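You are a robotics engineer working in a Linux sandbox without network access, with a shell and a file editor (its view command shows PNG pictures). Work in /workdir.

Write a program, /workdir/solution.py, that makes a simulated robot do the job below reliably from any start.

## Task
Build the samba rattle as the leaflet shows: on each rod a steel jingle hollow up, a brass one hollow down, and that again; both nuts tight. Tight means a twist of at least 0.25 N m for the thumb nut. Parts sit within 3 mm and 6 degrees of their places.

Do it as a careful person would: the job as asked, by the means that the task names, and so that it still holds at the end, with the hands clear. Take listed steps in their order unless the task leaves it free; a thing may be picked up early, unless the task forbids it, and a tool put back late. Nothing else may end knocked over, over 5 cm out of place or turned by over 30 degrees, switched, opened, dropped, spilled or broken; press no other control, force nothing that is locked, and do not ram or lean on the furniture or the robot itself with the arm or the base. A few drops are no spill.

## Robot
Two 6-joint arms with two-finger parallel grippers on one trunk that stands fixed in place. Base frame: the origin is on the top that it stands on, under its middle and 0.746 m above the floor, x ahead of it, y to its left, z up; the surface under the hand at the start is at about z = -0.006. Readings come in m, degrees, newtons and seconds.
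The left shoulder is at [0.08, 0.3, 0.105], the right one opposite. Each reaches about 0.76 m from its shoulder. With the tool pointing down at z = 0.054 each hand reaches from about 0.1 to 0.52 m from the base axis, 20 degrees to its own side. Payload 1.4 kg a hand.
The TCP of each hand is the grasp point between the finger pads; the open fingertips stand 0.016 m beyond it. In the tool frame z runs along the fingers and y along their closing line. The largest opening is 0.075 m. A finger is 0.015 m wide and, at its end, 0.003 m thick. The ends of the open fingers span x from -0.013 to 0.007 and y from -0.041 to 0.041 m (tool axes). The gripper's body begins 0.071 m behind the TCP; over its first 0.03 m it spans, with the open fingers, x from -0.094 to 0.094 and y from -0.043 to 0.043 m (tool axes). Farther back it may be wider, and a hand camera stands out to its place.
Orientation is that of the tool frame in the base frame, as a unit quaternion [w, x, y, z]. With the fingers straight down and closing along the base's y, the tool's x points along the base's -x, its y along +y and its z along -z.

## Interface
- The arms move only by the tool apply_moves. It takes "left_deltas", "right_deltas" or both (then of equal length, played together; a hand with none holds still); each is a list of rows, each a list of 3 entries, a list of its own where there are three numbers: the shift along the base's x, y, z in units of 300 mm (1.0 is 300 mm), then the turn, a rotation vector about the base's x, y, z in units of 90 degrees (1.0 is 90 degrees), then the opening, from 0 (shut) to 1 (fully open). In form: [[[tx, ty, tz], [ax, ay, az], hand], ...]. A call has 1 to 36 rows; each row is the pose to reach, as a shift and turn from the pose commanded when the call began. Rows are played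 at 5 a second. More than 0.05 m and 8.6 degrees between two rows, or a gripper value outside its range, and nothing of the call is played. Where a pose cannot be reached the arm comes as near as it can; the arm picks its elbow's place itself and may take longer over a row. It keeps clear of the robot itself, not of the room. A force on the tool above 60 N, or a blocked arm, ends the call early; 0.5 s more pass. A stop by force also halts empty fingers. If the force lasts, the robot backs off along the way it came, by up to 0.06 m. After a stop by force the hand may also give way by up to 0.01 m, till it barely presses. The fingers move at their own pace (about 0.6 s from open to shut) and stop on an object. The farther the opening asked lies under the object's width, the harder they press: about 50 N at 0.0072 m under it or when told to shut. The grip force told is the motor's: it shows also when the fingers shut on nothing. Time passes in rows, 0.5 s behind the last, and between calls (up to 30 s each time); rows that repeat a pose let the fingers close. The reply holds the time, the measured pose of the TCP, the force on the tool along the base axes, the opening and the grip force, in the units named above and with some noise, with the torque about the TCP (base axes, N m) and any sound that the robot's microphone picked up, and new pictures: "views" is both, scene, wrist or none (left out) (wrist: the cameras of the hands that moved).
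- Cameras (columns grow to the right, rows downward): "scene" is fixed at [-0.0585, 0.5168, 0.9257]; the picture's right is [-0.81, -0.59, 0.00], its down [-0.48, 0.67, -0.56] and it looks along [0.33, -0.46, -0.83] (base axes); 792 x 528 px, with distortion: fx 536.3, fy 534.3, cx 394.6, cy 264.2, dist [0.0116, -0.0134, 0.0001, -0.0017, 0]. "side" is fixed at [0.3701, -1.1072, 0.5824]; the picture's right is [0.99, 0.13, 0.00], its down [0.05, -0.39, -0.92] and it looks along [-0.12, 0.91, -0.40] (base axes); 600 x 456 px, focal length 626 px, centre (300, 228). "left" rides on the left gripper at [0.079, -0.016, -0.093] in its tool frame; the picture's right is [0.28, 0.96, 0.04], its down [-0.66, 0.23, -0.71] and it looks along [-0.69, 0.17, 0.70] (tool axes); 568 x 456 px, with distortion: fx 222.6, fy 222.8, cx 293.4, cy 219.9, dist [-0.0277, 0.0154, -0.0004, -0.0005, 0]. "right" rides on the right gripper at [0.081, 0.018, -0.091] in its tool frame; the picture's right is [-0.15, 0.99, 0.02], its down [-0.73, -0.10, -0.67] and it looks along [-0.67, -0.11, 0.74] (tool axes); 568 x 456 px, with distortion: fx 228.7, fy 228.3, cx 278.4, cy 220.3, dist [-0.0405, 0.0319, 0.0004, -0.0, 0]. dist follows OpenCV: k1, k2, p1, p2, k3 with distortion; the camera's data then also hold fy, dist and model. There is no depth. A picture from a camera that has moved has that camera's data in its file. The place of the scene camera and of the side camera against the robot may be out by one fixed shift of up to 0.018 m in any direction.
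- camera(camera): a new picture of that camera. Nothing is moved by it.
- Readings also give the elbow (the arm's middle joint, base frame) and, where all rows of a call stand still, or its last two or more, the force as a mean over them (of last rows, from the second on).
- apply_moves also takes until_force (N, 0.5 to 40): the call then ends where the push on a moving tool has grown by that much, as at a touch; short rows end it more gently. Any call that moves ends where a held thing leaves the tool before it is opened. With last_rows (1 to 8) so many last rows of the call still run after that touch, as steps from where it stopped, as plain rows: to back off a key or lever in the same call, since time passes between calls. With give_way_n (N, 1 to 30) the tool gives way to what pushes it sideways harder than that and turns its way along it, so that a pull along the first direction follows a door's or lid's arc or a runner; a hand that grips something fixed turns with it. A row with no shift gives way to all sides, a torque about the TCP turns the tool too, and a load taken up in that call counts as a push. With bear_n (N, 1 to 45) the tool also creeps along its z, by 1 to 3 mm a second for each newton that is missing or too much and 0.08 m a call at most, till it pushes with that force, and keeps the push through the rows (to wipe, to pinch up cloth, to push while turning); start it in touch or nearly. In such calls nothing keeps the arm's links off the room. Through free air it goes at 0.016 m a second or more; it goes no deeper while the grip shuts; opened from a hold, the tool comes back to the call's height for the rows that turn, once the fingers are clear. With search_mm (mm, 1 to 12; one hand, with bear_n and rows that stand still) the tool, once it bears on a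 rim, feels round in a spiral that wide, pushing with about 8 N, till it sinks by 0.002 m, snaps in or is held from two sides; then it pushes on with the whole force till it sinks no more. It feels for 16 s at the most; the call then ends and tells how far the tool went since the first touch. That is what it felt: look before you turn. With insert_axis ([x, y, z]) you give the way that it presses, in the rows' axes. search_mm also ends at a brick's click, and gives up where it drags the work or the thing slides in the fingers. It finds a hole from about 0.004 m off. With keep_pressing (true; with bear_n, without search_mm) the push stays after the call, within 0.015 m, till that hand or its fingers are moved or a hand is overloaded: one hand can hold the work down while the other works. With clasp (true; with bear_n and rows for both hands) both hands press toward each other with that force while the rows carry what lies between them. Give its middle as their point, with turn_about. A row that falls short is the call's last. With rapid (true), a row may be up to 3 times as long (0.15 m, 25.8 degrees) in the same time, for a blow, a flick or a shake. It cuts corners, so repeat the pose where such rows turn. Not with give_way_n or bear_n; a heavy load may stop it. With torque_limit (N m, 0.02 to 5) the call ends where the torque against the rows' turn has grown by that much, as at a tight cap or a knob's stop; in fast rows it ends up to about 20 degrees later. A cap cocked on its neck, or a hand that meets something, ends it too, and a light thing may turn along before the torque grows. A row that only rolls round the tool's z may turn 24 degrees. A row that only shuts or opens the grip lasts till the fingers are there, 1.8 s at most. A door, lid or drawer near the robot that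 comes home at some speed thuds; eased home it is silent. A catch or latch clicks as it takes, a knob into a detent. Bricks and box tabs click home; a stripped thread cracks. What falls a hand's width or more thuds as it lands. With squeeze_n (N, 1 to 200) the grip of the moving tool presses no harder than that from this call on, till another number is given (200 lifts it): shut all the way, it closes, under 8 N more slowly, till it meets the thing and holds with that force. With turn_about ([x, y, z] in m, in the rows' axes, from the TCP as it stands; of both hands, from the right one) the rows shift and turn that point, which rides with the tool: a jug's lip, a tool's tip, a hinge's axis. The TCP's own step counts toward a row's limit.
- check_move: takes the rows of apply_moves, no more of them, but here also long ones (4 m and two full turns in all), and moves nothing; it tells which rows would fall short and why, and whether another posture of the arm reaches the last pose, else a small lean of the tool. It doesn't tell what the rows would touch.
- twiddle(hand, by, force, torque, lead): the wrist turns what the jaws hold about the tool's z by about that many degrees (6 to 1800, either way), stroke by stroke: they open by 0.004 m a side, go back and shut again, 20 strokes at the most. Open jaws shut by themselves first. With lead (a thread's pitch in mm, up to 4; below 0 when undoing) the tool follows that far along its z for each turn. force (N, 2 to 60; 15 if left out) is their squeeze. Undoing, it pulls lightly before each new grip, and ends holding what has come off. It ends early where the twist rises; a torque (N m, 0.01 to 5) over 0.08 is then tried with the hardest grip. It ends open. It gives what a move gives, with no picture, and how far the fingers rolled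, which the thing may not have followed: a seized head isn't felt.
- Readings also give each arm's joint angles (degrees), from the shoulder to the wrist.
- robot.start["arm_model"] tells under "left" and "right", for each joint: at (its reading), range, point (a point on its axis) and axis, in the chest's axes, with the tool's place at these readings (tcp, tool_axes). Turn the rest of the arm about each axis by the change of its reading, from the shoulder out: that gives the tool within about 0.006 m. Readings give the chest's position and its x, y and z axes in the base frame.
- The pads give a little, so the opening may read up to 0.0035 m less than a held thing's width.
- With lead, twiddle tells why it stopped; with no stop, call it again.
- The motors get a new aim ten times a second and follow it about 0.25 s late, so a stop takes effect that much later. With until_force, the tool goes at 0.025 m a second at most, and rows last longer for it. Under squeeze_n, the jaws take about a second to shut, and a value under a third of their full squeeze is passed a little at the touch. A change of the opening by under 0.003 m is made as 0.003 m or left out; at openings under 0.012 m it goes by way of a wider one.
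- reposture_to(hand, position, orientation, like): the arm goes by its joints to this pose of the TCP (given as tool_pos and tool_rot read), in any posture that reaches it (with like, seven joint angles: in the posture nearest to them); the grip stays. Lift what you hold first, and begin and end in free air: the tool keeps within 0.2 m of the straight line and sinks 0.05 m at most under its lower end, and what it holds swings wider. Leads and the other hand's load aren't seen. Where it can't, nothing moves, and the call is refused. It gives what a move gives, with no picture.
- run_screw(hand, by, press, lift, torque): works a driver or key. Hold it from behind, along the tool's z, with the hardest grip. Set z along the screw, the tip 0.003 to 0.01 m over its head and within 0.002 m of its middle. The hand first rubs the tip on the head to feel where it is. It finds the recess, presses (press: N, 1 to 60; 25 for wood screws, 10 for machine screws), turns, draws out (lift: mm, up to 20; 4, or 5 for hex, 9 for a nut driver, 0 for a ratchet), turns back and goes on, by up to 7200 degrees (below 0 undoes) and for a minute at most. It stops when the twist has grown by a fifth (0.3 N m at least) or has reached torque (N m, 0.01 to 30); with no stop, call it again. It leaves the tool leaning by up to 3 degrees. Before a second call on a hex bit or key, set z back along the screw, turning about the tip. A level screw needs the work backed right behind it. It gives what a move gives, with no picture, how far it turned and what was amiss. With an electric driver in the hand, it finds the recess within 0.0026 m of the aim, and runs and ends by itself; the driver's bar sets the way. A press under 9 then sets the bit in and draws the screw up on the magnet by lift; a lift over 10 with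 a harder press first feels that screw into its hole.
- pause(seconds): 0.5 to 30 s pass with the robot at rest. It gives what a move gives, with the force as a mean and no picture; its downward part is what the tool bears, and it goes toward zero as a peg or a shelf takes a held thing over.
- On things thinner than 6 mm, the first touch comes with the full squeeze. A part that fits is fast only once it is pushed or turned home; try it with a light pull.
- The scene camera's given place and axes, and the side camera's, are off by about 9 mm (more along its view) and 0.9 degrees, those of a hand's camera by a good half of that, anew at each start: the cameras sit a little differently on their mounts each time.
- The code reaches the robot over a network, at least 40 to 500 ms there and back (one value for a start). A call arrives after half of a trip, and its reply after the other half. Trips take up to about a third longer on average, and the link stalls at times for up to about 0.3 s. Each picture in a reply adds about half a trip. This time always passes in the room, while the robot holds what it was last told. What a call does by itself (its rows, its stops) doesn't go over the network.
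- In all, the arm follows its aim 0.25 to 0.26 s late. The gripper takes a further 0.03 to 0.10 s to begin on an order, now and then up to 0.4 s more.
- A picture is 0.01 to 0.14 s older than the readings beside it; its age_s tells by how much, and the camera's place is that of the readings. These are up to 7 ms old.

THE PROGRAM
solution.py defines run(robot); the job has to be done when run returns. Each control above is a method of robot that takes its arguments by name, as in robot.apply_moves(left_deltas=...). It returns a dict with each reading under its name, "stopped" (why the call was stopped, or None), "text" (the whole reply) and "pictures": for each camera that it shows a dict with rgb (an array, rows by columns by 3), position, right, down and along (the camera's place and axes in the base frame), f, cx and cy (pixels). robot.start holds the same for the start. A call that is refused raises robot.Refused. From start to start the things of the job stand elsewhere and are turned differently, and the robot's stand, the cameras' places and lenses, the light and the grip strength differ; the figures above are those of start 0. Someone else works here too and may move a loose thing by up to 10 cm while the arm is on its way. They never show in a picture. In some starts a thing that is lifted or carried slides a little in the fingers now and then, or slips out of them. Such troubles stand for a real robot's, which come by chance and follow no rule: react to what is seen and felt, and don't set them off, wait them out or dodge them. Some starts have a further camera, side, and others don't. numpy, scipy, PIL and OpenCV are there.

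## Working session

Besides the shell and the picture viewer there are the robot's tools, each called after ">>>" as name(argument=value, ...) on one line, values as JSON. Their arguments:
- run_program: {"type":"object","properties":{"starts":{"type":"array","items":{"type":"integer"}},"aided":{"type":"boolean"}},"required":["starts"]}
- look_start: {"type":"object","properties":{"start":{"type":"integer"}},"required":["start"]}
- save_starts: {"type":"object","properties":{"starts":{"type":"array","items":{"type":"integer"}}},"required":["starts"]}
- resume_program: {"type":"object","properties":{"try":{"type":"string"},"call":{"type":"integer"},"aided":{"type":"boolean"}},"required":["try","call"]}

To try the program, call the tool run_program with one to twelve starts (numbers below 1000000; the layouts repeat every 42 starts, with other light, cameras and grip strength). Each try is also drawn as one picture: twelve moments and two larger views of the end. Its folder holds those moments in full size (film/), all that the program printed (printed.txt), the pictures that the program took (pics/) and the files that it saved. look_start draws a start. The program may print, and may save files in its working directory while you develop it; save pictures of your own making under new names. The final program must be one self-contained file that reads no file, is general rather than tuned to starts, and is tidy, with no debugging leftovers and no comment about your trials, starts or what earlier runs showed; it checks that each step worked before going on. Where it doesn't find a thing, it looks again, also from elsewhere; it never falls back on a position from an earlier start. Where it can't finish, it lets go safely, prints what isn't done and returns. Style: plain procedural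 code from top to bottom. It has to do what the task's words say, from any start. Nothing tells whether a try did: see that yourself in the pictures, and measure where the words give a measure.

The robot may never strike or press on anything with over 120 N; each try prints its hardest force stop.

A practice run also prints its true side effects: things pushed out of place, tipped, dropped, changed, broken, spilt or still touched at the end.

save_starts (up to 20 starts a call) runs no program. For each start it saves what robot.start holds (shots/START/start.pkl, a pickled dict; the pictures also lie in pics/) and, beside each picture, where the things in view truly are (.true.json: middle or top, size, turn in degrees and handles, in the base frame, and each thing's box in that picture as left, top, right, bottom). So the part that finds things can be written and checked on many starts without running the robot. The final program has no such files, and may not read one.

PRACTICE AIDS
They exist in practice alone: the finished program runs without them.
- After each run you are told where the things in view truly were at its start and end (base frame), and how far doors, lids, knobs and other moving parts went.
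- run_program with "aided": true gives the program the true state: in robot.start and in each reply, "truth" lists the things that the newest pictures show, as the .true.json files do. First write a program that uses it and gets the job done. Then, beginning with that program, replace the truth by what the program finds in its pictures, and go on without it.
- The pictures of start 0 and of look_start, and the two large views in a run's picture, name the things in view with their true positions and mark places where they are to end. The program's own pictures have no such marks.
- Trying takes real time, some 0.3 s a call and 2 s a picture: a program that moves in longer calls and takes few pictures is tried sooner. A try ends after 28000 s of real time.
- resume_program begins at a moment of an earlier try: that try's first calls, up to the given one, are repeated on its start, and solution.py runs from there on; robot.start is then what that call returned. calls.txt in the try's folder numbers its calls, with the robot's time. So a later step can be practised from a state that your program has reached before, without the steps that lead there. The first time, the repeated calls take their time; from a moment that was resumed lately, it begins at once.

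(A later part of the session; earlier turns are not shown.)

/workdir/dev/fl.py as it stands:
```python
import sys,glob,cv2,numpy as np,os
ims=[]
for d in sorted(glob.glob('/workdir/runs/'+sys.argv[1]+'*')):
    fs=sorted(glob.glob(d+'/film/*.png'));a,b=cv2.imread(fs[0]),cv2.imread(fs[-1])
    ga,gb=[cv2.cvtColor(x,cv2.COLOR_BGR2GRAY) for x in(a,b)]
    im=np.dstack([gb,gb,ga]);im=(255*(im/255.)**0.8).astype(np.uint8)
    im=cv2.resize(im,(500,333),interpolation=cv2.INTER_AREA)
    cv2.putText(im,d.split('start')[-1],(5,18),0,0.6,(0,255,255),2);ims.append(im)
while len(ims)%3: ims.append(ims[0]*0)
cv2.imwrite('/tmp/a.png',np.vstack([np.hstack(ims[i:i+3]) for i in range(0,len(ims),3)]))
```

>>> run_program(starts=[264,285,281,259,271,277,283,293,294,308])

```text
start 264: the program ran to its end; ended at 2071 s after 1968 calls; force stops 0; side effects: none; picture: runs/034_start264/film.png
truly, at the start (base frame, m): rattle frame middle [0.32, 0.094, 0.035], turned -132.0 degrees; steel jingle middle [0.494, 0.481, 0.013], turned -157.0 degrees; steel jingle middle [0.539, 0.416, 0.013], turned 27.0 degrees; steel jingle middle [0.583, 0.352, 0.013], turned -161.0 degrees; steel jingle middle [0.428, 0.435, 0.013], turned 36.0 degrees; steel jingle middle [0.472, 0.372, 0.013], turned -163.0 degrees; steel jingle middle [0.516, 0.307, 0.013], turned -167.0 degrees; brass jingle middle [0.117, -0.051, 0.011], turned -140.0 degrees; brass jingle middle [0.166, -0.111, 0.011], turned 25.0 degrees; brass jingle middle [0.218, -0.17, 0.011], turned 32.0 degrees; brass jingle middle [0.056, -0.102, 0.011], turned 17.0 degrees; brass jingle middle [0.105, -0.163, 0.011], turned 47.0 degrees; brass jingle middle [0.156, -0.222, 0.011], turned -148.0 degrees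; top rail middle [0.274, 0.214, 0.009], turned -135.0 degrees; spacer sleeve middle [0.249, 0.351, 0.013], turned 67.0 degrees; spacer sleeve middle [0.547, 0.101, 0.013], turned -154.0 degrees
truly, at the end (base frame, m): rattle frame middle [0.304, 0.097, 0.035], turned -133.0 degrees; steel jingle middle [0.304, 0.098, 0.011], turned 141.0 degrees; steel jingle middle [0.342, 0.138, 0.011], turned -158.0 degrees; steel jingle middle [0.342, 0.138, 0.021], turned -47.0 degrees; steel jingle middle [0.304, 0.097, 0.021], turned 121.0 degrees; brass jingle middle [0.303, 0.098, 0.026], turned -68.0 degrees; brass jingle middle [0.342, 0.138, 0.026], turned 128.0 degrees; brass jingle middle [0.265, 0.055, 0.026], turned 100.0 degrees; brass jingle middle [0.304, 0.097, 0.016], turned 83.0 degrees; brass jingle middle [0.342, 0.137, 0.016], turned 88.0 degrees; brass jingle middle [0.266, 0.055, 0.016], turned -26.0 degrees; top rail middle [0.303, 0.097, 0.058], turned -133.0 degrees; spacer sleeve middle [0.231, 0.02, 0.031], turned -7.0 degrees; spacer sleeve middle [0.376, 0.174, 0.031], turned -142.0 degrees; thumb nut middle [0.231, 0.019, 0.071], turned 2.0 degrees; thumb nut middle [0.376, 0.174, 0.071], turned 130.0 degrees
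brass: the hand does not get over the pin
nut: down and twisted with 0.53 N m
nut: down and twisted with 0.46 N m
The rattle is built and both nuts are tight.

start 285: the program ran to its end; ended at 2244 s after 1559 calls; force stops 0; side effects: none; picture: runs/034_start285/film.png
truly, at the start (base frame, m): rattle frame middle [0.332, 0.035, 0.044], turned -91.0 degrees; steel jingle middle [0.263, 0.442, 0.022], turned 73.0 degrees; steel jingle middle [0.34, 0.43, 0.022], turned -105.0 degrees; steel jingle middle [0.417, 0.417, 0.022], turned -93.0 degrees; steel jingle middle [0.249, 0.364, 0.022], turned -82.0 degrees; steel jingle middle [0.327, 0.352, 0.022], turned 85.0 degrees; steel jingle middle [0.403, 0.339, 0.022], turned -110.0 degrees; brass jingle middle [0.217, -0.285, 0.02], turned 91.0 degrees; brass jingle middle [0.287, -0.253, 0.02], turned 123.0 degrees; brass jingle middle [0.357, -0.219, 0.02], turned 95.0 degrees; brass jingle middle [0.25, -0.357, 0.02], turned 108.0 degrees; brass jingle middle [0.32, -0.324, 0.02], turned 132.0 degrees; brass jingle middle [0.392, -0.292, 0.02], turned 125.0 degrees; top rail middle [0.247, 0.085, 0.018], turned 86.0 degrees; spacer sleeve middle [0.145, 0.076, 0.022], turned -48.0 degrees; spacer sleeve middle [0.375, -0.053, 0.022], turned 8.0 degrees
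truly, at the end (base frame, m): rattle frame middle [0.314, 0.026, 0.044], turned -98.0 degrees; steel jingle middle [0.314, 0.026, 0.02], turned -31.0 degrees; steel jingle middle [0.323, 0.082, 0.02], turned -155.0 degrees; steel jingle middle [0.305, -0.03, 0.02], turned 176.0 degrees; steel jingle middle [0.322, 0.081, 0.03], turned -131.0 degrees; steel jingle middle [0.314, 0.026, 0.03], turned 6.0 degrees; steel jingle middle [0.305, -0.029, 0.03], turned 171.0 degrees; brass jingle middle [0.305, -0.03, 0.025], turned 121.0 degrees; brass jingle middle [0.322, 0.082, 0.035], turned 156.0 degrees; brass jingle middle [0.305, -0.029, 0.035], turned 101.0 degrees; brass jingle middle [0.314, 0.026, 0.025], turned -178.0 degrees; brass jingle middle [0.322, 0.082, 0.025], turned -157.0 degrees; brass jingle middle [0.313, 0.026, 0.035], turned 165.0 degrees; top rail middle [0.314, 0.026, 0.067], turned 81.0 degrees; spacer sleeve middle [0.298, -0.079, 0.04], turned -115.0 degrees; spacer sleeve middle [0.33, 0.13, 0.04], turned 12.0 degrees
nut: down and twisted with 0.49 N m
nut: down and twisted with 0.47 N m
The rattle is built and both nuts are tight.

start 281: the program ran to its end; ended at 2382 s after 4679 calls; force stops 0; side effects: none; picture: runs/034_start281/film.png
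truly, at the start (base frame, m): rattle frame middle [0.201, 0.404, 0.036], turned 170.0 degrees; steel jingle middle [0.194, 0.58, 0.014], turned 108.0 degrees; steel jingle middle [0.269, 0.6, 0.014], turned -79.0 degrees; steel jingle middle [0.344, 0.618, 0.014], turned 100.0 degrees; steel jingle middle [0.214, 0.502, 0.014], turned 95.0 degrees; steel jingle middle [0.29, 0.522, 0.014], turned 93.0 degrees; steel jingle middle [0.365, 0.541, 0.014], turned 108.0 degrees; brass jingle middle [0.289, -0.053, 0.012], turned -115.0 degrees; brass jingle middle [0.364, -0.077, 0.012], turned 50.0 degrees; brass jingle middle [0.437, -0.101, 0.012], turned 61.0 degrees; brass jingle middle [0.265, -0.127, 0.012], turned 64.0 degrees; brass jingle middle [0.338, -0.152, 0.012], turned 51.0 degrees; brass jingle middle [0.412, -0.177, 0.012], turned 86.0 degrees; top rail middle [0.28, 0.171, 0.01], turned 83.0 degrees; spacer sleeve middle [0.526, 0.499, 0.014], turned 48.0 degrees; spacer sleeve middle [0.294, 0.009, 0.014], turned 47.0 degrees
truly, at the end (base frame, m): rattle frame middle [0.125, 0.043, 0.036], turned 67.0 degrees; steel jingle middle [0.147, 0.095, 0.022], turned -36.0 degrees; steel jingle middle [0.147, 0.094, 0.012], turned 175.0 degrees; steel jingle middle [0.126, 0.042, 0.012], turned -33.0 degrees; steel jingle middle [0.103, -0.008, 0.022], turned -15.0 degrees; steel jingle middle [0.126, 0.043, 0.022], turned -21.0 degrees; steel jingle middle [0.104, -0.009, 0.012], turned -19.0 degrees; brass jingle middle [0.147, 0.095, 0.027], turned -110.0 degrees; brass jingle middle [0.125, 0.043, 0.027], turned 23.0 degrees; brass jingle middle [0.104, -0.009, 0.017], turned 17.0 degrees; brass jingle middle [0.103, -0.008, 0.027], turned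 35.0 degrees; brass jingle middle [0.147, 0.094, 0.017], turned 30.0 degrees; brass jingle middle [0.126, 0.042, 0.017], turned 94.0 degrees; top rail middle [0.126, 0.043, 0.059], turned 67.0 degrees; spacer sleeve middle [0.083, -0.055, 0.032], turned -69.0 degrees; spacer sleeve middle [0.166, 0.141, 0.032], turned 62.0 degrees
steel: it is not down
nut: down and twisted with 0.56 N m
nut: down and twisted with 0.48 N m
The rattle is built and both nuts are tight.

start 259: the program ran to its end; ended at 1929 s after 1381 calls; force stops 0; side effects: none; picture: runs/034_start259/film.png
truly, at the start (base frame, m): rattle frame middle [0.342, 0.17, 0.038], turned -121.0 degrees; steel jingle middle [0.394, 0.6, 0.016], turned 49.0 degrees; steel jingle middle [0.448, 0.543, 0.016], turned 54.0 degrees; steel jingle middle [0.503, 0.487, 0.016], turned 48.0 degrees; steel jingle middle [0.337, 0.543, 0.016], turned -156.0 degrees; steel jingle middle [0.391, 0.487, 0.016], turned 43.0 degrees; steel jingle middle [0.445, 0.431, 0.016], turned -141.0 degrees; brass jingle middle [0.139, -0.044, 0.014], turned 70.0 degrees; brass jingle middle [0.208, -0.08, 0.014], turned 61.0 degrees; brass jingle middle [0.277, -0.116, 0.014], turned -101.0 degrees; brass jingle middle [0.102, -0.115, 0.014], turned -127.0 degrees; brass jingle middle [0.172, -0.152, 0.014], turned -111.0 degrees; brass jingle middle [0.241, -0.186, 0.014], turned 81.0 degrees; top rail middle [0.294, 0.282, 0.013], turned 56.0 degrees; spacer sleeve middle [0.417, 0.211, 0.016], turned -124.0 degrees; spacer sleeve middle [0.397, -0.22, 0.016], turned -106.0 degrees
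truly, at the end (base frame, m): rattle frame middle [0.337, 0.181, 0.038], turned -121.0 degrees; steel jingle middle [0.337, 0.182, 0.014], turned -3.0 degrees; steel jingle middle [0.338, 0.181, 0.024], turned 16.0 degrees; brass jingle middle [0.309, 0.133, 0.029], turned 140.0 degrees; brass jingle middle [0.338, 0.181, 0.029], turned 137.0 degrees; brass jingle middle [0.367, 0.229, 0.029], turned -5.0 degrees; brass jingle middle [0.308, 0.134, 0.019], turned -48.0 degrees; brass jingle middle [0.338, 0.181, 0.019], turned -59.0 degrees; brass jingle middle [0.367, 0.229, 0.019], turned -179.0 degrees; top rail middle [0.337, 0.182, 0.062], turned 59.0 degrees; spacer sleeve middle [0.392, 0.272, 0.034], turned -150.0 degrees; spacer sleeve middle [0.282, 0.091, 0.034], turned 0.0 degrees; thumb nut middle [0.392, 0.272, 0.075], turned 57.0 degrees; thumb nut middle [0.282, 0.091, 0.075], turned -77.0 degrees; rail rest middle [0.293, 0.274, 0.001], turned -128.0 degrees; jingle board middle [0.188, -0.115, 0.009], turned -116.0 degrees
nut: down and twisted with 0.49 N m
nut: down and twisted with 0.49 N m
The rattle is built and both nuts are tight.

start 271: the program ran to its end; ended at 1781 s after 1289 calls; force stops 0; side effects: none; picture: runs/034_start271/film.png
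truly, at the start (base frame, m): rattle frame middle [0.354, 0.224, 0.038], turned -93.0 degrees; steel jingle middle [0.262, 0.567, 0.016], turned -104.0 degrees; steel jingle middle [0.34, 0.573, 0.016], turned 90.0 degrees; steel jingle middle [0.418, 0.577, 0.016], turned -97.0 degrees; steel jingle middle [0.267, 0.488, 0.016], turned 91.0 degrees; steel jingle middle [0.345, 0.493, 0.016], turned -84.0 degrees; steel jingle middle [0.422, 0.497, 0.016], turned -65.0 degrees; brass jingle middle [0.184, -0.073, 0.014], turned 77.0 degrees; brass jingle middle [0.261, -0.09, 0.014], turned 65.0 degrees; brass jingle middle [0.337, -0.107, 0.014], turned 71.0 degrees; brass jingle middle [0.167, -0.152, 0.014], turned 68.0 degrees; brass jingle middle [0.243, -0.169, 0.014], turned -103.0 degrees; brass jingle middle [0.32, -0.186, 0.014], turned 71.0 degrees; top rail middle [0.23, 0.196, 0.012], turned 86.0 degrees; spacer sleeve middle [0.305, 0.192, 0.016], turned 9.0 degrees; spacer sleeve middle [0.24, 0.027, 0.016], turned 61.0 degrees
truly, at the end (base frame, m): rattle frame middle [0.324, 0.231, 0.038], turned -93.0 degrees; steel jingle middle [0.321, 0.175, 0.014], turned 133.0 degrees; steel jingle middle [0.328, 0.286, 0.014], turned 26.0 degrees; steel jingle middle [0.325, 0.23, 0.014], turned -150.0 degrees; steel jingle middle [0.327, 0.287, 0.024], turned 30.0 degrees; steel jingle middle [0.322, 0.175, 0.024], turned 155.0 degrees; steel jingle middle [0.325, 0.231, 0.024], turned -122.0 degrees; brass jingle middle [0.326, 0.287, 0.029], turned 111.0 degrees; brass jingle middle [0.322, 0.175, 0.029], turned 37.0 degrees; brass jingle middle [0.325, 0.231, 0.029], turned 86.0 degrees; brass jingle middle [0.325, 0.23, 0.019], turned 131.0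 degrees; brass jingle middle [0.322, 0.175, 0.019], turned -90.0 degrees; brass jingle middle [0.328, 0.287, 0.019], turned 177.0 degrees; top rail middle [0.324, 0.231, 0.061], turned 88.0 degrees; spacer sleeve middle [0.329, 0.337, 0.033], turned 40.0 degrees; spacer sleeve middle [0.32, 0.125, 0.033], turned 84.0 degrees
nut: down and twisted with 0.52 N m
nut: down and twisted with 0.45 N m
The rattle is built and both nuts are tight.

start 277: the program ran to its end; ended at 1726 s after 995 calls; force stops 0; side effects: none; picture: runs/034_start277/film.png
truly, at the start (base frame, m): rattle frame middle [0.319, 0.242, 0.041], turned -83.0 degrees; steel jingle middle [0.084, 0.574, 0.019], turned 114.0 degrees; steel jingle middle [0.155, 0.605, 0.019], turned 114.0 degrees; steel jingle middle [0.228, 0.634, 0.019], turned -70.0 degrees; steel jingle middle [0.113, 0.501, 0.019], turned 125.0 degrees; steel jingle middle [0.185, 0.531, 0.019], turned -94.0 degrees; steel jingle middle [0.259, 0.56, 0.019], turned 106.0 degrees; brass jingle middle [0.264, -0.038, 0.017], turned 94.0 degrees; brass jingle middle [0.34, -0.045, 0.017], turned -89.0 degrees; brass jingle middle [0.418, -0.051, 0.017], turned 70.0 degrees; brass jingle middle [0.257, -0.117, 0.017], turned 93.0 degrees; brass jingle middle [0.334, -0.124, 0.017], turned 107.0 degrees; brass jingle middle [0.412, -0.131, 0.017], turned -97.0 degrees; top rail middle [0.209, 0.175, 0.015], turned 96.0 degrees; spacer sleeve middle [0.226, 0.418, 0.019], turned -33.0 degrees; spacer sleeve middle [0.147, 0.104, 0.019], turned 141.0 degrees
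truly, at the end (base frame, m): rattle frame middle [0.308, 0.236, 0.041], turned -86.0 degrees; steel jingle middle [0.308, 0.237, 0.017], turned 14.0 degrees; steel jingle middle [0.305, 0.293, 0.017], turned 19.0 degrees; steel jingle middle [0.312, 0.181, 0.017], turned 171.0 degrees; steel jingle middle [0.313, 0.18, 0.027], turned -13.0 degrees; steel jingle middle [0.303, 0.292, 0.027], turned -177.0 degrees; steel jingle middle [0.308, 0.236, 0.027], turned 38.0 degrees; brass jingle middle [0.308, 0.236, 0.032], turned 110.0 degrees; brass jingle middle [0.304, 0.292, 0.032], turned -69.0 degrees; brass jingle middle [0.313, 0.181, 0.032], turned 73.0 degrees; brass jingle middle [0.308, 0.237, 0.022], turned 142.0 degrees; brass jingle middle [0.313, 0.18, 0.022], turned 108.0 degrees; brass jingle middle [0.303, 0.292, 0.022], turned -1.0 degrees; top rail middle [0.308, 0.237, 0.064], turned 94.0 degrees; spacer sleeve middle [0.301, 0.342, 0.036], turned -66.0 degrees; spacer sleeve middle [0.316, 0.13, 0.036], turned 170.0 degrees
nut: down and twisted with 0.49 N m
nut: down and twisted with 0.46 N m
The rattle is built and both nuts are tight.

start 283: the program ran to its end; ended at 1696 s after 1295 calls; force stops 0; side effects: none; picture: runs/034_start283/film.png
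truly, at the start (base frame, m): rattle frame middle [0.346, 0.093, 0.039], turned -98.0 degrees; steel jingle middle [0.293, 0.482, 0.017], turned 92.0 degrees; steel jingle middle [0.369, 0.468, 0.017], turned -81.0 degrees; steel jingle middle [0.446, 0.455, 0.017], turned 78.0 degrees; steel jingle middle [0.278, 0.403, 0.017], turned -96.0 degrees; steel jingle middle [0.355, 0.39, 0.017], turned 50.0 degrees; steel jingle middle [0.433, 0.376, 0.017], turned -94.0 degrees; brass jingle middle [0.332, -0.211, 0.016], turned 69.0 degrees; brass jingle middle [0.41, -0.217, 0.016], turned 80.0 degrees; brass jingle middle [0.489, -0.223, 0.016], turned -89.0 degrees; brass jingle middle [0.326, -0.292, 0.016], turned 106.0 degrees; brass jingle middle [0.405, -0.296, 0.016], turned -67.0 degrees; brass jingle middle [0.483, -0.303, 0.016], turned 97.0 degrees; top rail middle [0.249, 0.16, 0.014], turned 82.0 degrees; spacer sleeve middle [0.445, 0.165, 0.025], turned 161.0 degrees; spacer sleeve middle [0.242, -0.112, 0.017], turned 165.0 degrees
truly, at the end (base frame, m): rattle frame middle [0.328, 0.098, 0.039], turned -99.0 degrees; steel jingle middle [0.329, 0.099, 0.015], turned 31.0 degrees; steel jingle middle [0.338, 0.154, 0.015], turned -138.0 degrees; steel jingle middle [0.32, 0.044, 0.015], turned -20.0 degrees; steel jingle middle [0.338, 0.154, 0.025], turned -152.0 degrees; steel jingle middle [0.319, 0.043, 0.025], turned -45.0 degrees; steel jingle middle [0.328, 0.099, 0.025], turned -163.0 degrees; brass jingle middle [0.338, 0.153, 0.03], turned 107.0 degrees; brass jingle middle [0.319, 0.043, 0.03], turned 87.0 degrees; brass jingle middle [0.329, 0.098, 0.03], turned -46.0 degrees; brass jingle middle [0.329, 0.098, 0.02], turned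 160.0 degrees; brass jingle middle [0.319, 0.042, 0.02], turned -51.0 degrees; brass jingle middle [0.338, 0.153, 0.02], turned 153.0 degrees; top rail middle [0.329, 0.098, 0.063], turned 81.0 degrees; spacer sleeve middle [0.312, -0.007, 0.035], turned 112.0 degrees; thumb nut middle [0.345, 0.203, 0.076], turned -5.0 degrees
nut: down and twisted with 0.46 N m
nut: down and twisted with 0.64 N m
The rattle is built and both nuts are tight.

start 293: the program ran to its end; ended at 2021 s after 2191 calls; force stops 0; side effects: none; picture: runs/034_start293/film.png
truly, at the start (base frame, m): rattle frame middle [0.22, 0.294, 0.037], turned 82.0 degrees; steel jingle middle [0.403, 0.551, 0.015], turned 99.0 degrees; steel jingle middle [0.481, 0.561, 0.015], turned -89.0 degrees; steel jingle middle [0.557, 0.569, 0.015], turned 99.0 degrees; steel jingle middle [0.412, 0.473, 0.015], turned 86.0 degrees; steel jingle middle [0.489, 0.481, 0.015], turned -82.0 degrees; steel jingle middle [0.568, 0.49, 0.015], turned 82.0 degrees; brass jingle middle [0.138, -0.08, 0.013], turned 114.0 degrees; brass jingle middle [0.216, -0.071, 0.013], turned 95.0 degrees; brass jingle middle [0.294, -0.063, 0.013], turned -74.0 degrees; brass jingle middle [0.148, -0.16, 0.013], turned -72.0 degrees; brass jingle middle [0.225, -0.151, 0.013], turned 80.0 degrees; brass jingle middle [0.303, -0.142, 0.013], turned -72.0 degrees; top rail middle [0.331, 0.168, 0.011], turned -107.0 degrees; spacer sleeve middle [0.456, 0.362, 0.015], turned -107.0 degrees; spacer sleeve middle [0.39, -0.039, 0.015], turned 64.0 degrees
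truly, at the end (base frame, m): rattle frame middle [0.197, 0.295, 0.037], turned 78.0 degrees; steel jingle middle [0.197, 0.295, 0.023], turned 104.0 degrees; steel jingle middle [0.185, 0.241, 0.013], turned 168.0 degrees; steel jingle middle [0.197, 0.295, 0.013], turned 111.0 degrees; steel jingle middle [0.186, 0.24, 0.023], turned 64.0 degrees; steel jingle middle [0.209, 0.35, 0.023], turned -59.0 degrees; steel jingle middle [0.208, 0.349, 0.013], turned 123.0 degrees; brass jingle middle [0.208, 0.351, 0.028], turned -104.0 degrees; brass jingle middle [0.185, 0.241, 0.028], turned -179.0 degrees; brass jingle middle [0.197, 0.295, 0.028], turned 26.0 degrees; brass jingle middle [0.185, 0.241, 0.018], turned -91.0 degrees; brass jingle middle [0.196, 0.295, 0.018], turned -168.0 degrees; brass jingle middle [0.208, 0.35, 0.018], turned 56.0 degrees; top rail middle [0.196, 0.295, 0.06], turned 78.0 degrees; spacer sleeve middle [0.174, 0.192, 0.033], turned -149.0 degrees; spacer sleeve middle [0.218, 0.399, 0.033], turned 106.0 degrees
nut: down and twisted with 0.49 N m
nut: down and twisted with 0.46 N m
The rattle is built and both nuts are tight.

start 294: the program ran to its end; ended at 1883 s after 1646 calls; force stops 0; side effects: none; picture: runs/034_start294/film.png
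truly, at the start (base frame, m): rattle frame middle [0.332, 0.11, 0.038], turned -91.0 degrees; steel jingle middle [0.188, 0.419, 0.016], turned -68.0 degrees; steel jingle middle [0.261, 0.449, 0.016], turned -86.0 degrees; steel jingle middle [0.334, 0.479, 0.016], turned 107.0 degrees; steel jingle middle [0.22, 0.344, 0.016], turned 96.0 degrees; steel jingle middle [0.292, 0.376, 0.016], turned 116.0 degrees; steel jingle middle [0.364, 0.405, 0.016], turned 106.0 degrees; brass jingle middle [0.232, -0.216, 0.015], turned -103.0 degrees; brass jingle middle [0.307, -0.236, 0.015], turned 92.0 degrees; brass jingle middle [0.383, -0.256, 0.015], turned -109.0 degrees; brass jingle middle [0.211, -0.293, 0.015], turned -91.0 degrees; brass jingle middle [0.287, -0.314, 0.015], turned 72.0 degrees; brass jingle middle [0.362, -0.333, 0.015], turned -83.0 degrees; top rail middle [0.193, 0.141, 0.013], turned -88.0 degrees; spacer sleeve middle [0.359, -0.102, 0.016], turned 150.0 degrees; spacer sleeve middle [0.179, -0.051, 0.016], turned -43.0 degrees
truly, at the end (base frame, m): rattle frame middle [0.323, 0.109, 0.038], turned -89.0 degrees; steel jingle middle [0.324, 0.054, 0.014], turned 163.0 degrees; steel jingle middle [0.322, 0.166, 0.014], turned -147.0 degrees; steel jingle middle [0.324, 0.109, 0.014], turned 55.0 degrees; steel jingle middle [0.322, 0.166, 0.024], turned 40.0 degrees; steel jingle middle [0.325, 0.054, 0.024], turned 28.0 degrees; steel jingle middle [0.324, 0.109, 0.024], turned 69.0 degrees; brass jingle middle [0.324, 0.053, 0.029], turned -69.0 degrees; brass jingle middle [0.322, 0.165, 0.029], turned 139.0 degrees; brass jingle middle [0.323, 0.109, 0.029], turned -57.0 degrees; brass jingle middle [0.325, 0.053, 0.019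], turned -2.0 degrees; brass jingle middle [0.324, 0.109, 0.019], turned 133.0 degrees; brass jingle middle [0.322, 0.165, 0.019], turned -12.0 degrees; top rail middle [0.323, 0.109, 0.062], turned -89.0 degrees; spacer sleeve middle [0.32, 0.215, 0.034], turned -175.0 degrees; spacer sleeve middle [0.325, 0.003, 0.034], turned -89.0 degrees
nut: down and twisted with 0.49 N m
nut: down and twisted with 0.46 N m
The rattle is built and both nuts are tight.

start 308: the program ran to its end; ended at 1802 s after 1213 calls; force stops 0; side effects: none; picture: runs/034_start308/film.png
truly, at the start (base frame, m): rattle frame middle [0.378, 0.203, 0.039], turned -122.0 degrees; steel jingle middle [0.474, 0.511, 0.017], turned 66.0 degrees; steel jingle middle [0.546, 0.481, 0.017], turned 52.0 degrees; steel jingle middle [0.619, 0.453, 0.017], turned 65.0 degrees; steel jingle middle [0.443, 0.438, 0.017], turned 57.0 degrees; steel jingle middle [0.515, 0.408, 0.017], turned 57.0 degrees; steel jingle middle [0.588, 0.378, 0.017], turned -97.0 degrees; brass jingle middle [0.198, -0.027, 0.015], turned -115.0 degrees; brass jingle middle [0.252, -0.082, 0.015], turned -124.0 degrees; brass jingle middle [0.306, -0.139, 0.015], turned 44.0 degrees; brass jingle middle [0.14, -0.082, 0.015], turned -141.0 degrees; brass jingle middle [0.194, -0.139, 0.015], turned -156.0 degrees; brass jingle middle [0.249, -0.194, 0.015], turned 33.0 degrees; top rail middle [0.298, 0.304, 0.014], turned -96.0 degrees; spacer sleeve middle [0.701, 0.33, 0.017], turned -87.0 degrees; spacer sleeve middle [0.435, 0.002, 0.017], turned 161.0 degrees
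truly, at the end (base frame, m): rattle frame middle [0.371, 0.207, 0.039], turned -121.0 degrees; steel jingle middle [0.371, 0.208, 0.015], turned 21.0 degrees; steel jingle middle [0.4, 0.255, 0.015], turned 60.0 degrees; steel jingle middle [0.341, 0.16, 0.015], turned -22.0 degrees; steel jingle middle [0.342, 0.159, 0.025], turned 26.0 degrees; steel jingle middle [0.371, 0.207, 0.025], turned 41.0 degrees; steel jingle middle [0.401, 0.255, 0.025], turned -99.0 degrees; brass jingle middle [0.37, 0.208, 0.03], turned -50.0 degrees; brass jingle middle [0.342, 0.16, 0.03], turned -55.0 degrees; brass jingle middle [0.399, 0.255, 0.03], turned 130.0 degrees; brass jingle middle [0.342, 0.16, 0.02], turned -73.0 degrees; brass jingle middle [0.37, 0.208, 0.02], turned -98.0 degrees; brass jingle middle [0.399, 0.255, 0.02], turned 131.0 degrees; top rail middle [0.37, 0.207, 0.062], turned -121.0 degrees; spacer sleeve middle [0.316, 0.116, 0.035], turned -139.0 degrees; spacer sleeve middle [0.426, 0.298, 0.035], turned -138.0 degrees
nut: down and twisted with 0.49 N m
nut: down and twisted with 0.47 N m
The rattle is built and both nuts are tight.
```

```bash
cd /workdir && md5sum solution.py && wc -l solution.py && python3 dev/fl.py 034; ls; ls -d */ | head -30
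```

```text
19158534043abf68bdb2d4d1b00fe3fd  solution.py
1884 solution.py
build.sh
dev
pics
runs
shots
solution.py
src
start0
dev/
pics/
runs/
shots/
src/
start0/
```

View /tmp/a.png

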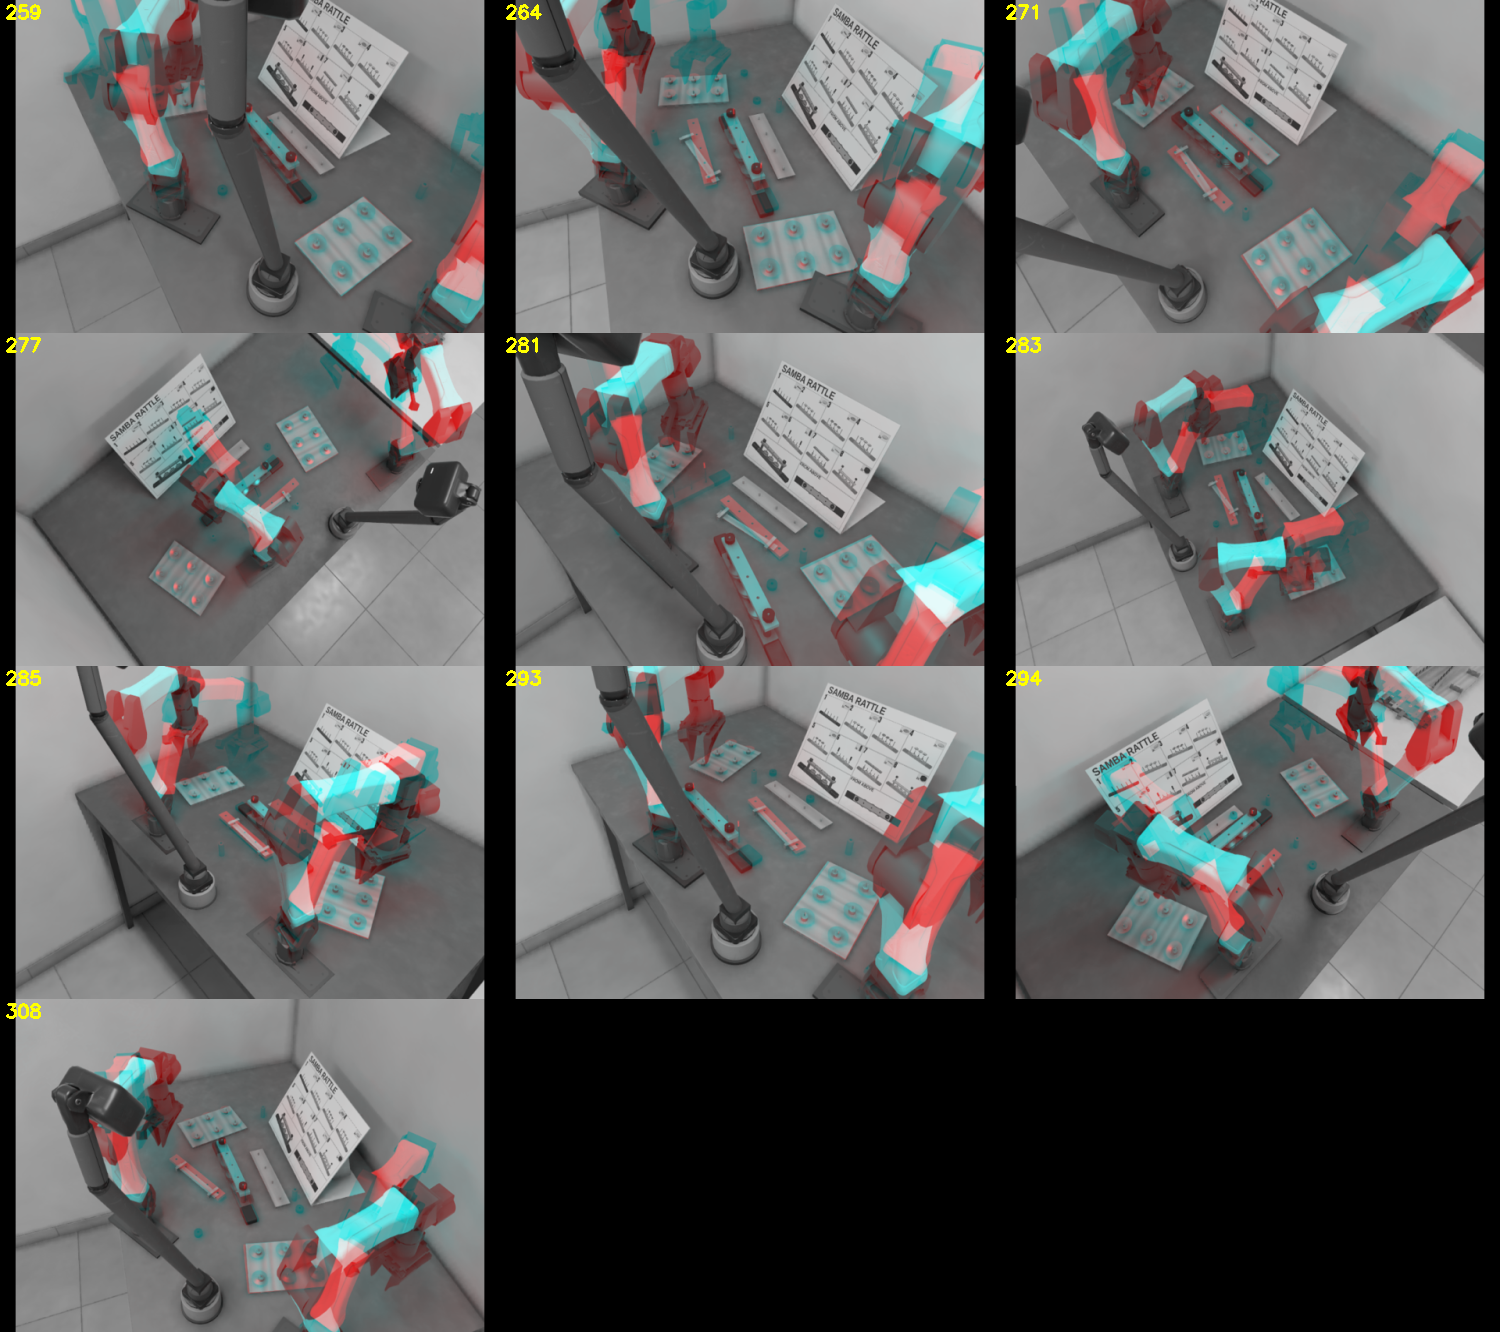

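```bash
cd /workdir && md5sum solution.py /tmp/final034.py && cat dev/fl.py && ls runs | tail -12 && ls runs/$(ls runs | tail -1)
```

```text
19158534043abf68bdb2d4d1b00fe3fd  solution.py
19158534043abf68bdb2d4d1b00fe3fd  /tmp/final034.py
import sys,glob,cv2,numpy as np,os
ims=[]
for d in sorted(glob.glob('/workdir/runs/'+sys.argv[1]+'*')):
    fs=sorted(glob.glob(d+'/film/*.png'));a,b=cv2.imread(fs[0]),cv2.imread(fs[-1])
    ga,gb=[cv2.cvtColor(x,cv2.COLOR_BGR2GRAY) for x in(a,b)]
    im=np.dstack([gb,gb,ga]);im=(255*(im/255.)**0.8).astype(np.uint8)
    im=cv2.resize(im,(500,333),interpolation=cv2.INTER_AREA)
    cv2.putText(im,d.split('start')[-1],(5,18),0,0.6,(0,255,255),2);ims.append(im)
while len(ims)%3: ims.append(ims[0]*0)
cv2.imwrite('/tmp/a.png',np.vstack([np.hstack(ims[i:i+3]) for i in range(0,len(ims),3)]))
033_start180
033_start222
034_start259
034_start264
034_start271
034_start277
034_start281
034_start283
034_start285
034_start293
034_start294
034_start308
calls.txt
film
film.png
pics
printed.txt
solution.py
```

```bash
cd /workdir && for d in runs/034_*; do echo "== $d $(md5sum < $d/solution.py | cut -c1-8)"; tail -n 6 $d/printed.txt | cut -c1-220; ls $d/pics | grep png | tail -4 | tr '\n' ' '; echo; done
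python3 - <<'E'
import glob,cv2
for d in sorted(glob.glob('/workdir/runs/034_*'))[:2]:
    print(d, cv2.imread(d+'/film.png').shape, [f.split('/')[-1] for f in sorted(glob.glob(d+'/film/*'))])
E
```

```text
== runs/034_start259 19158534
nut: down and twisted with 0.49 N m
nut: down and twisted with 0.49 N m
The rattle is built and both nuts are tight.
902_right.png 928_right.png 961_right.png 990_right.png 
== runs/034_start264 19158534
brass: the hand does not get over the pin
nut: down and twisted with 0.53 N m
nut: down and twisted with 0.46 N m
The rattle is built and both nuts are tight.
988_left.png 990_left.png 995_left.png 999_left.png 
== runs/034_start271 19158534
nut: down and twisted with 0.52 N m
nut: down and twisted with 0.45 N m
The rattle is built and both nuts are tight.
955_left.png 968_left.png 980_left.png 992_left.png 
== runs/034_start277 19158534
nut: down and twisted with 0.49 N m
nut: down and twisted with 0.46 N m
The rattle is built and both nuts are tight.
961_left.png 973_left.png 986_left.png 999_left.png 
== runs/034_start281 19158534
steel: it is not down
nut: down and twisted with 0.56 N m
nut: down and twisted with 0.48 N m
The rattle is built and both nuts are tight.
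4687_left.png 4713_left.png 4726_left.png 4741_left.png 
== runs/034_start283 19158534
nut: down and twisted with 0.46 N m
nut: down and twisted with 0.64 N m
The rattle is built and both nuts are tight.
953_right.png 965_right.png 976_right.png 989_right.png 
== runs/034_start285 19158534
nut: down and twisted with 0.49 N m
nut: down and twisted with 0.47 N m
The rattle is built and both nuts are tight.
976_right.png 979_right.png 982_right.png 997_right.png 
== runs/034_start293 19158534
nut: down and twisted with 0.49 N m
nut: down and twisted with 0.46 N m
The rattle is built and both nuts are tight.
932_left.png 934_left.png 936_left.png 952_left.png 
== runs/034_start294 19158534
nut: down and twisted with 0.49 N m
nut: down and twisted with 0.46 N m
The rattle is built and both nuts are tight.
749_right.png 754_right.png 991_right.png 994_right.png 
== runs/034_start308 19158534
nut: down and twisted with 0.49 N m
nut: down and twisted with 0.47 N m
The rattle is built and both nuts are tight.
954_left.png 965_left.png 978_left.png 989_left.png 
/workdir/runs/034_start259 (1000, 1280, 3) ['00_0s.png', '01_50s.png', '02_99s.png', '03_196s.png', '04_307s.png', '05_471s.png', '06_653s.png', '07_897s.png', '08_1106s.png', '09_1363s.png', '10_1591s.png', '11_1929s.png']
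/workdir/runs/034_start264 (1000, 1280, 3) ['00_0s.png', '01_50s.png', '02_133s.png', '03_213s.png', '04_327s.png', '05_499s.png', '06_759s.png', '07_941s.png', '08_1162s.png', '09_1430s.png', '10_1761s.png', '11_2071s.png']
```

View /workdir/runs/034_start277/film.png

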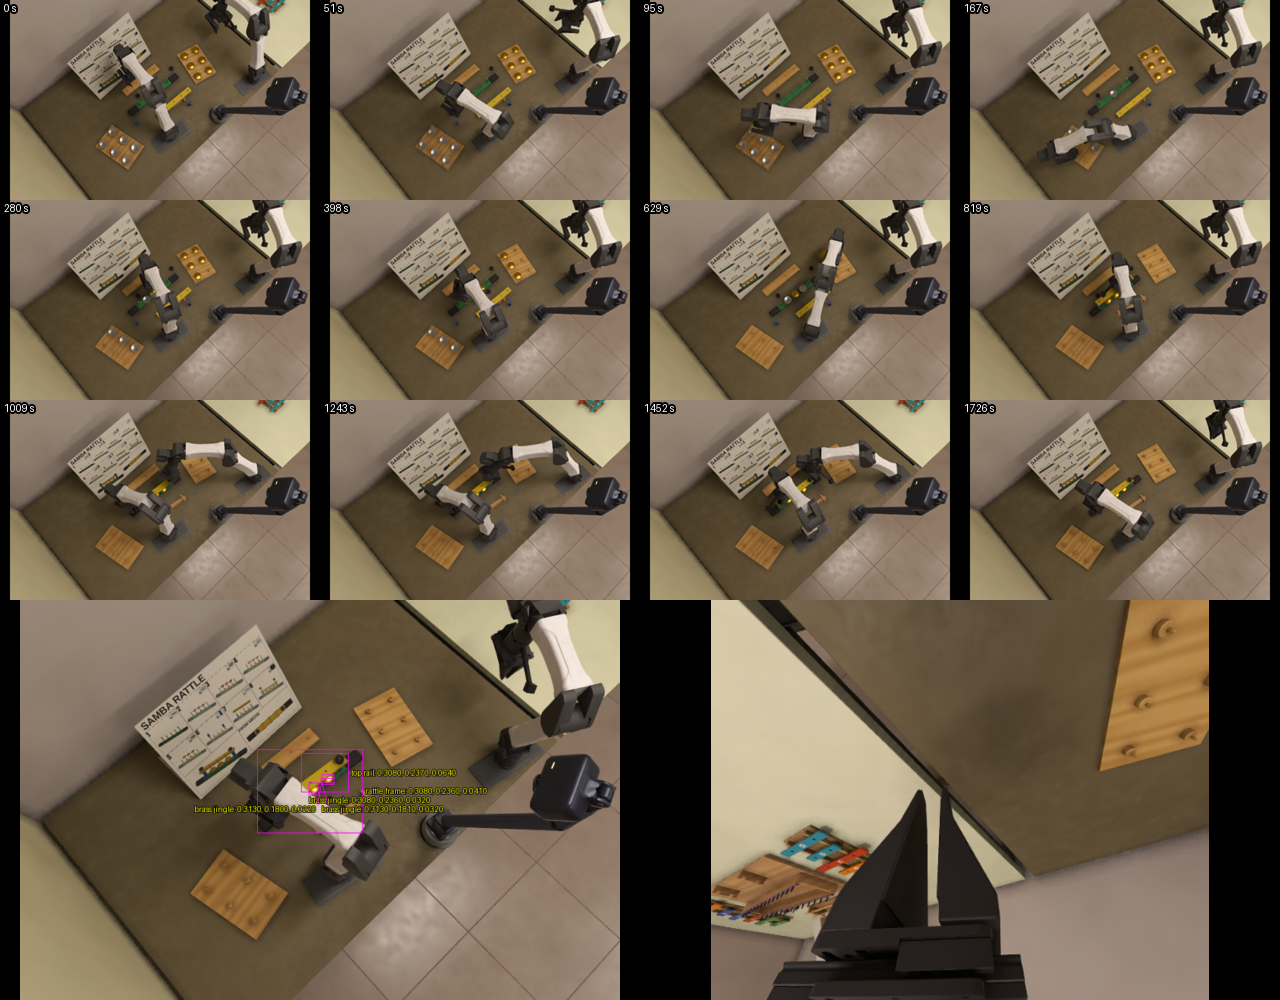

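```bash
cd /workdir && python3 - <<'E'
import glob,cv2,os,numpy as np
rows=[]
for d in sorted(glob.glob('/workdir/runs/034_*')):
    fs=sorted([f for f in glob.glob(d+'/pics/*.png') if 'left' in f or 'right' in f],key=lambda f:int(os.path.basename(f).split('_')[0]))
    r=[]
    for f in fs[-2:]:
        im=cv2.imread(f); im=(255*(im/255.)**0.75).astype(np.uint8)
        im=cv2.resize(im,(454,364),interpolation=cv2.INTER_AREA)
        cv2.putText(im,d.split('start')[-1]+' '+os.path.basename(f),(5,18),0,0.55,(0,255,255),2); r.append(im)
    rows.append(np.hstack(r))
cv2.imwrite('/tmp/end034.png',np.vstack([np.hstack(rows[i:i+2]) for i in range(0,10,2)]))
E
```

```text
(no output)
```

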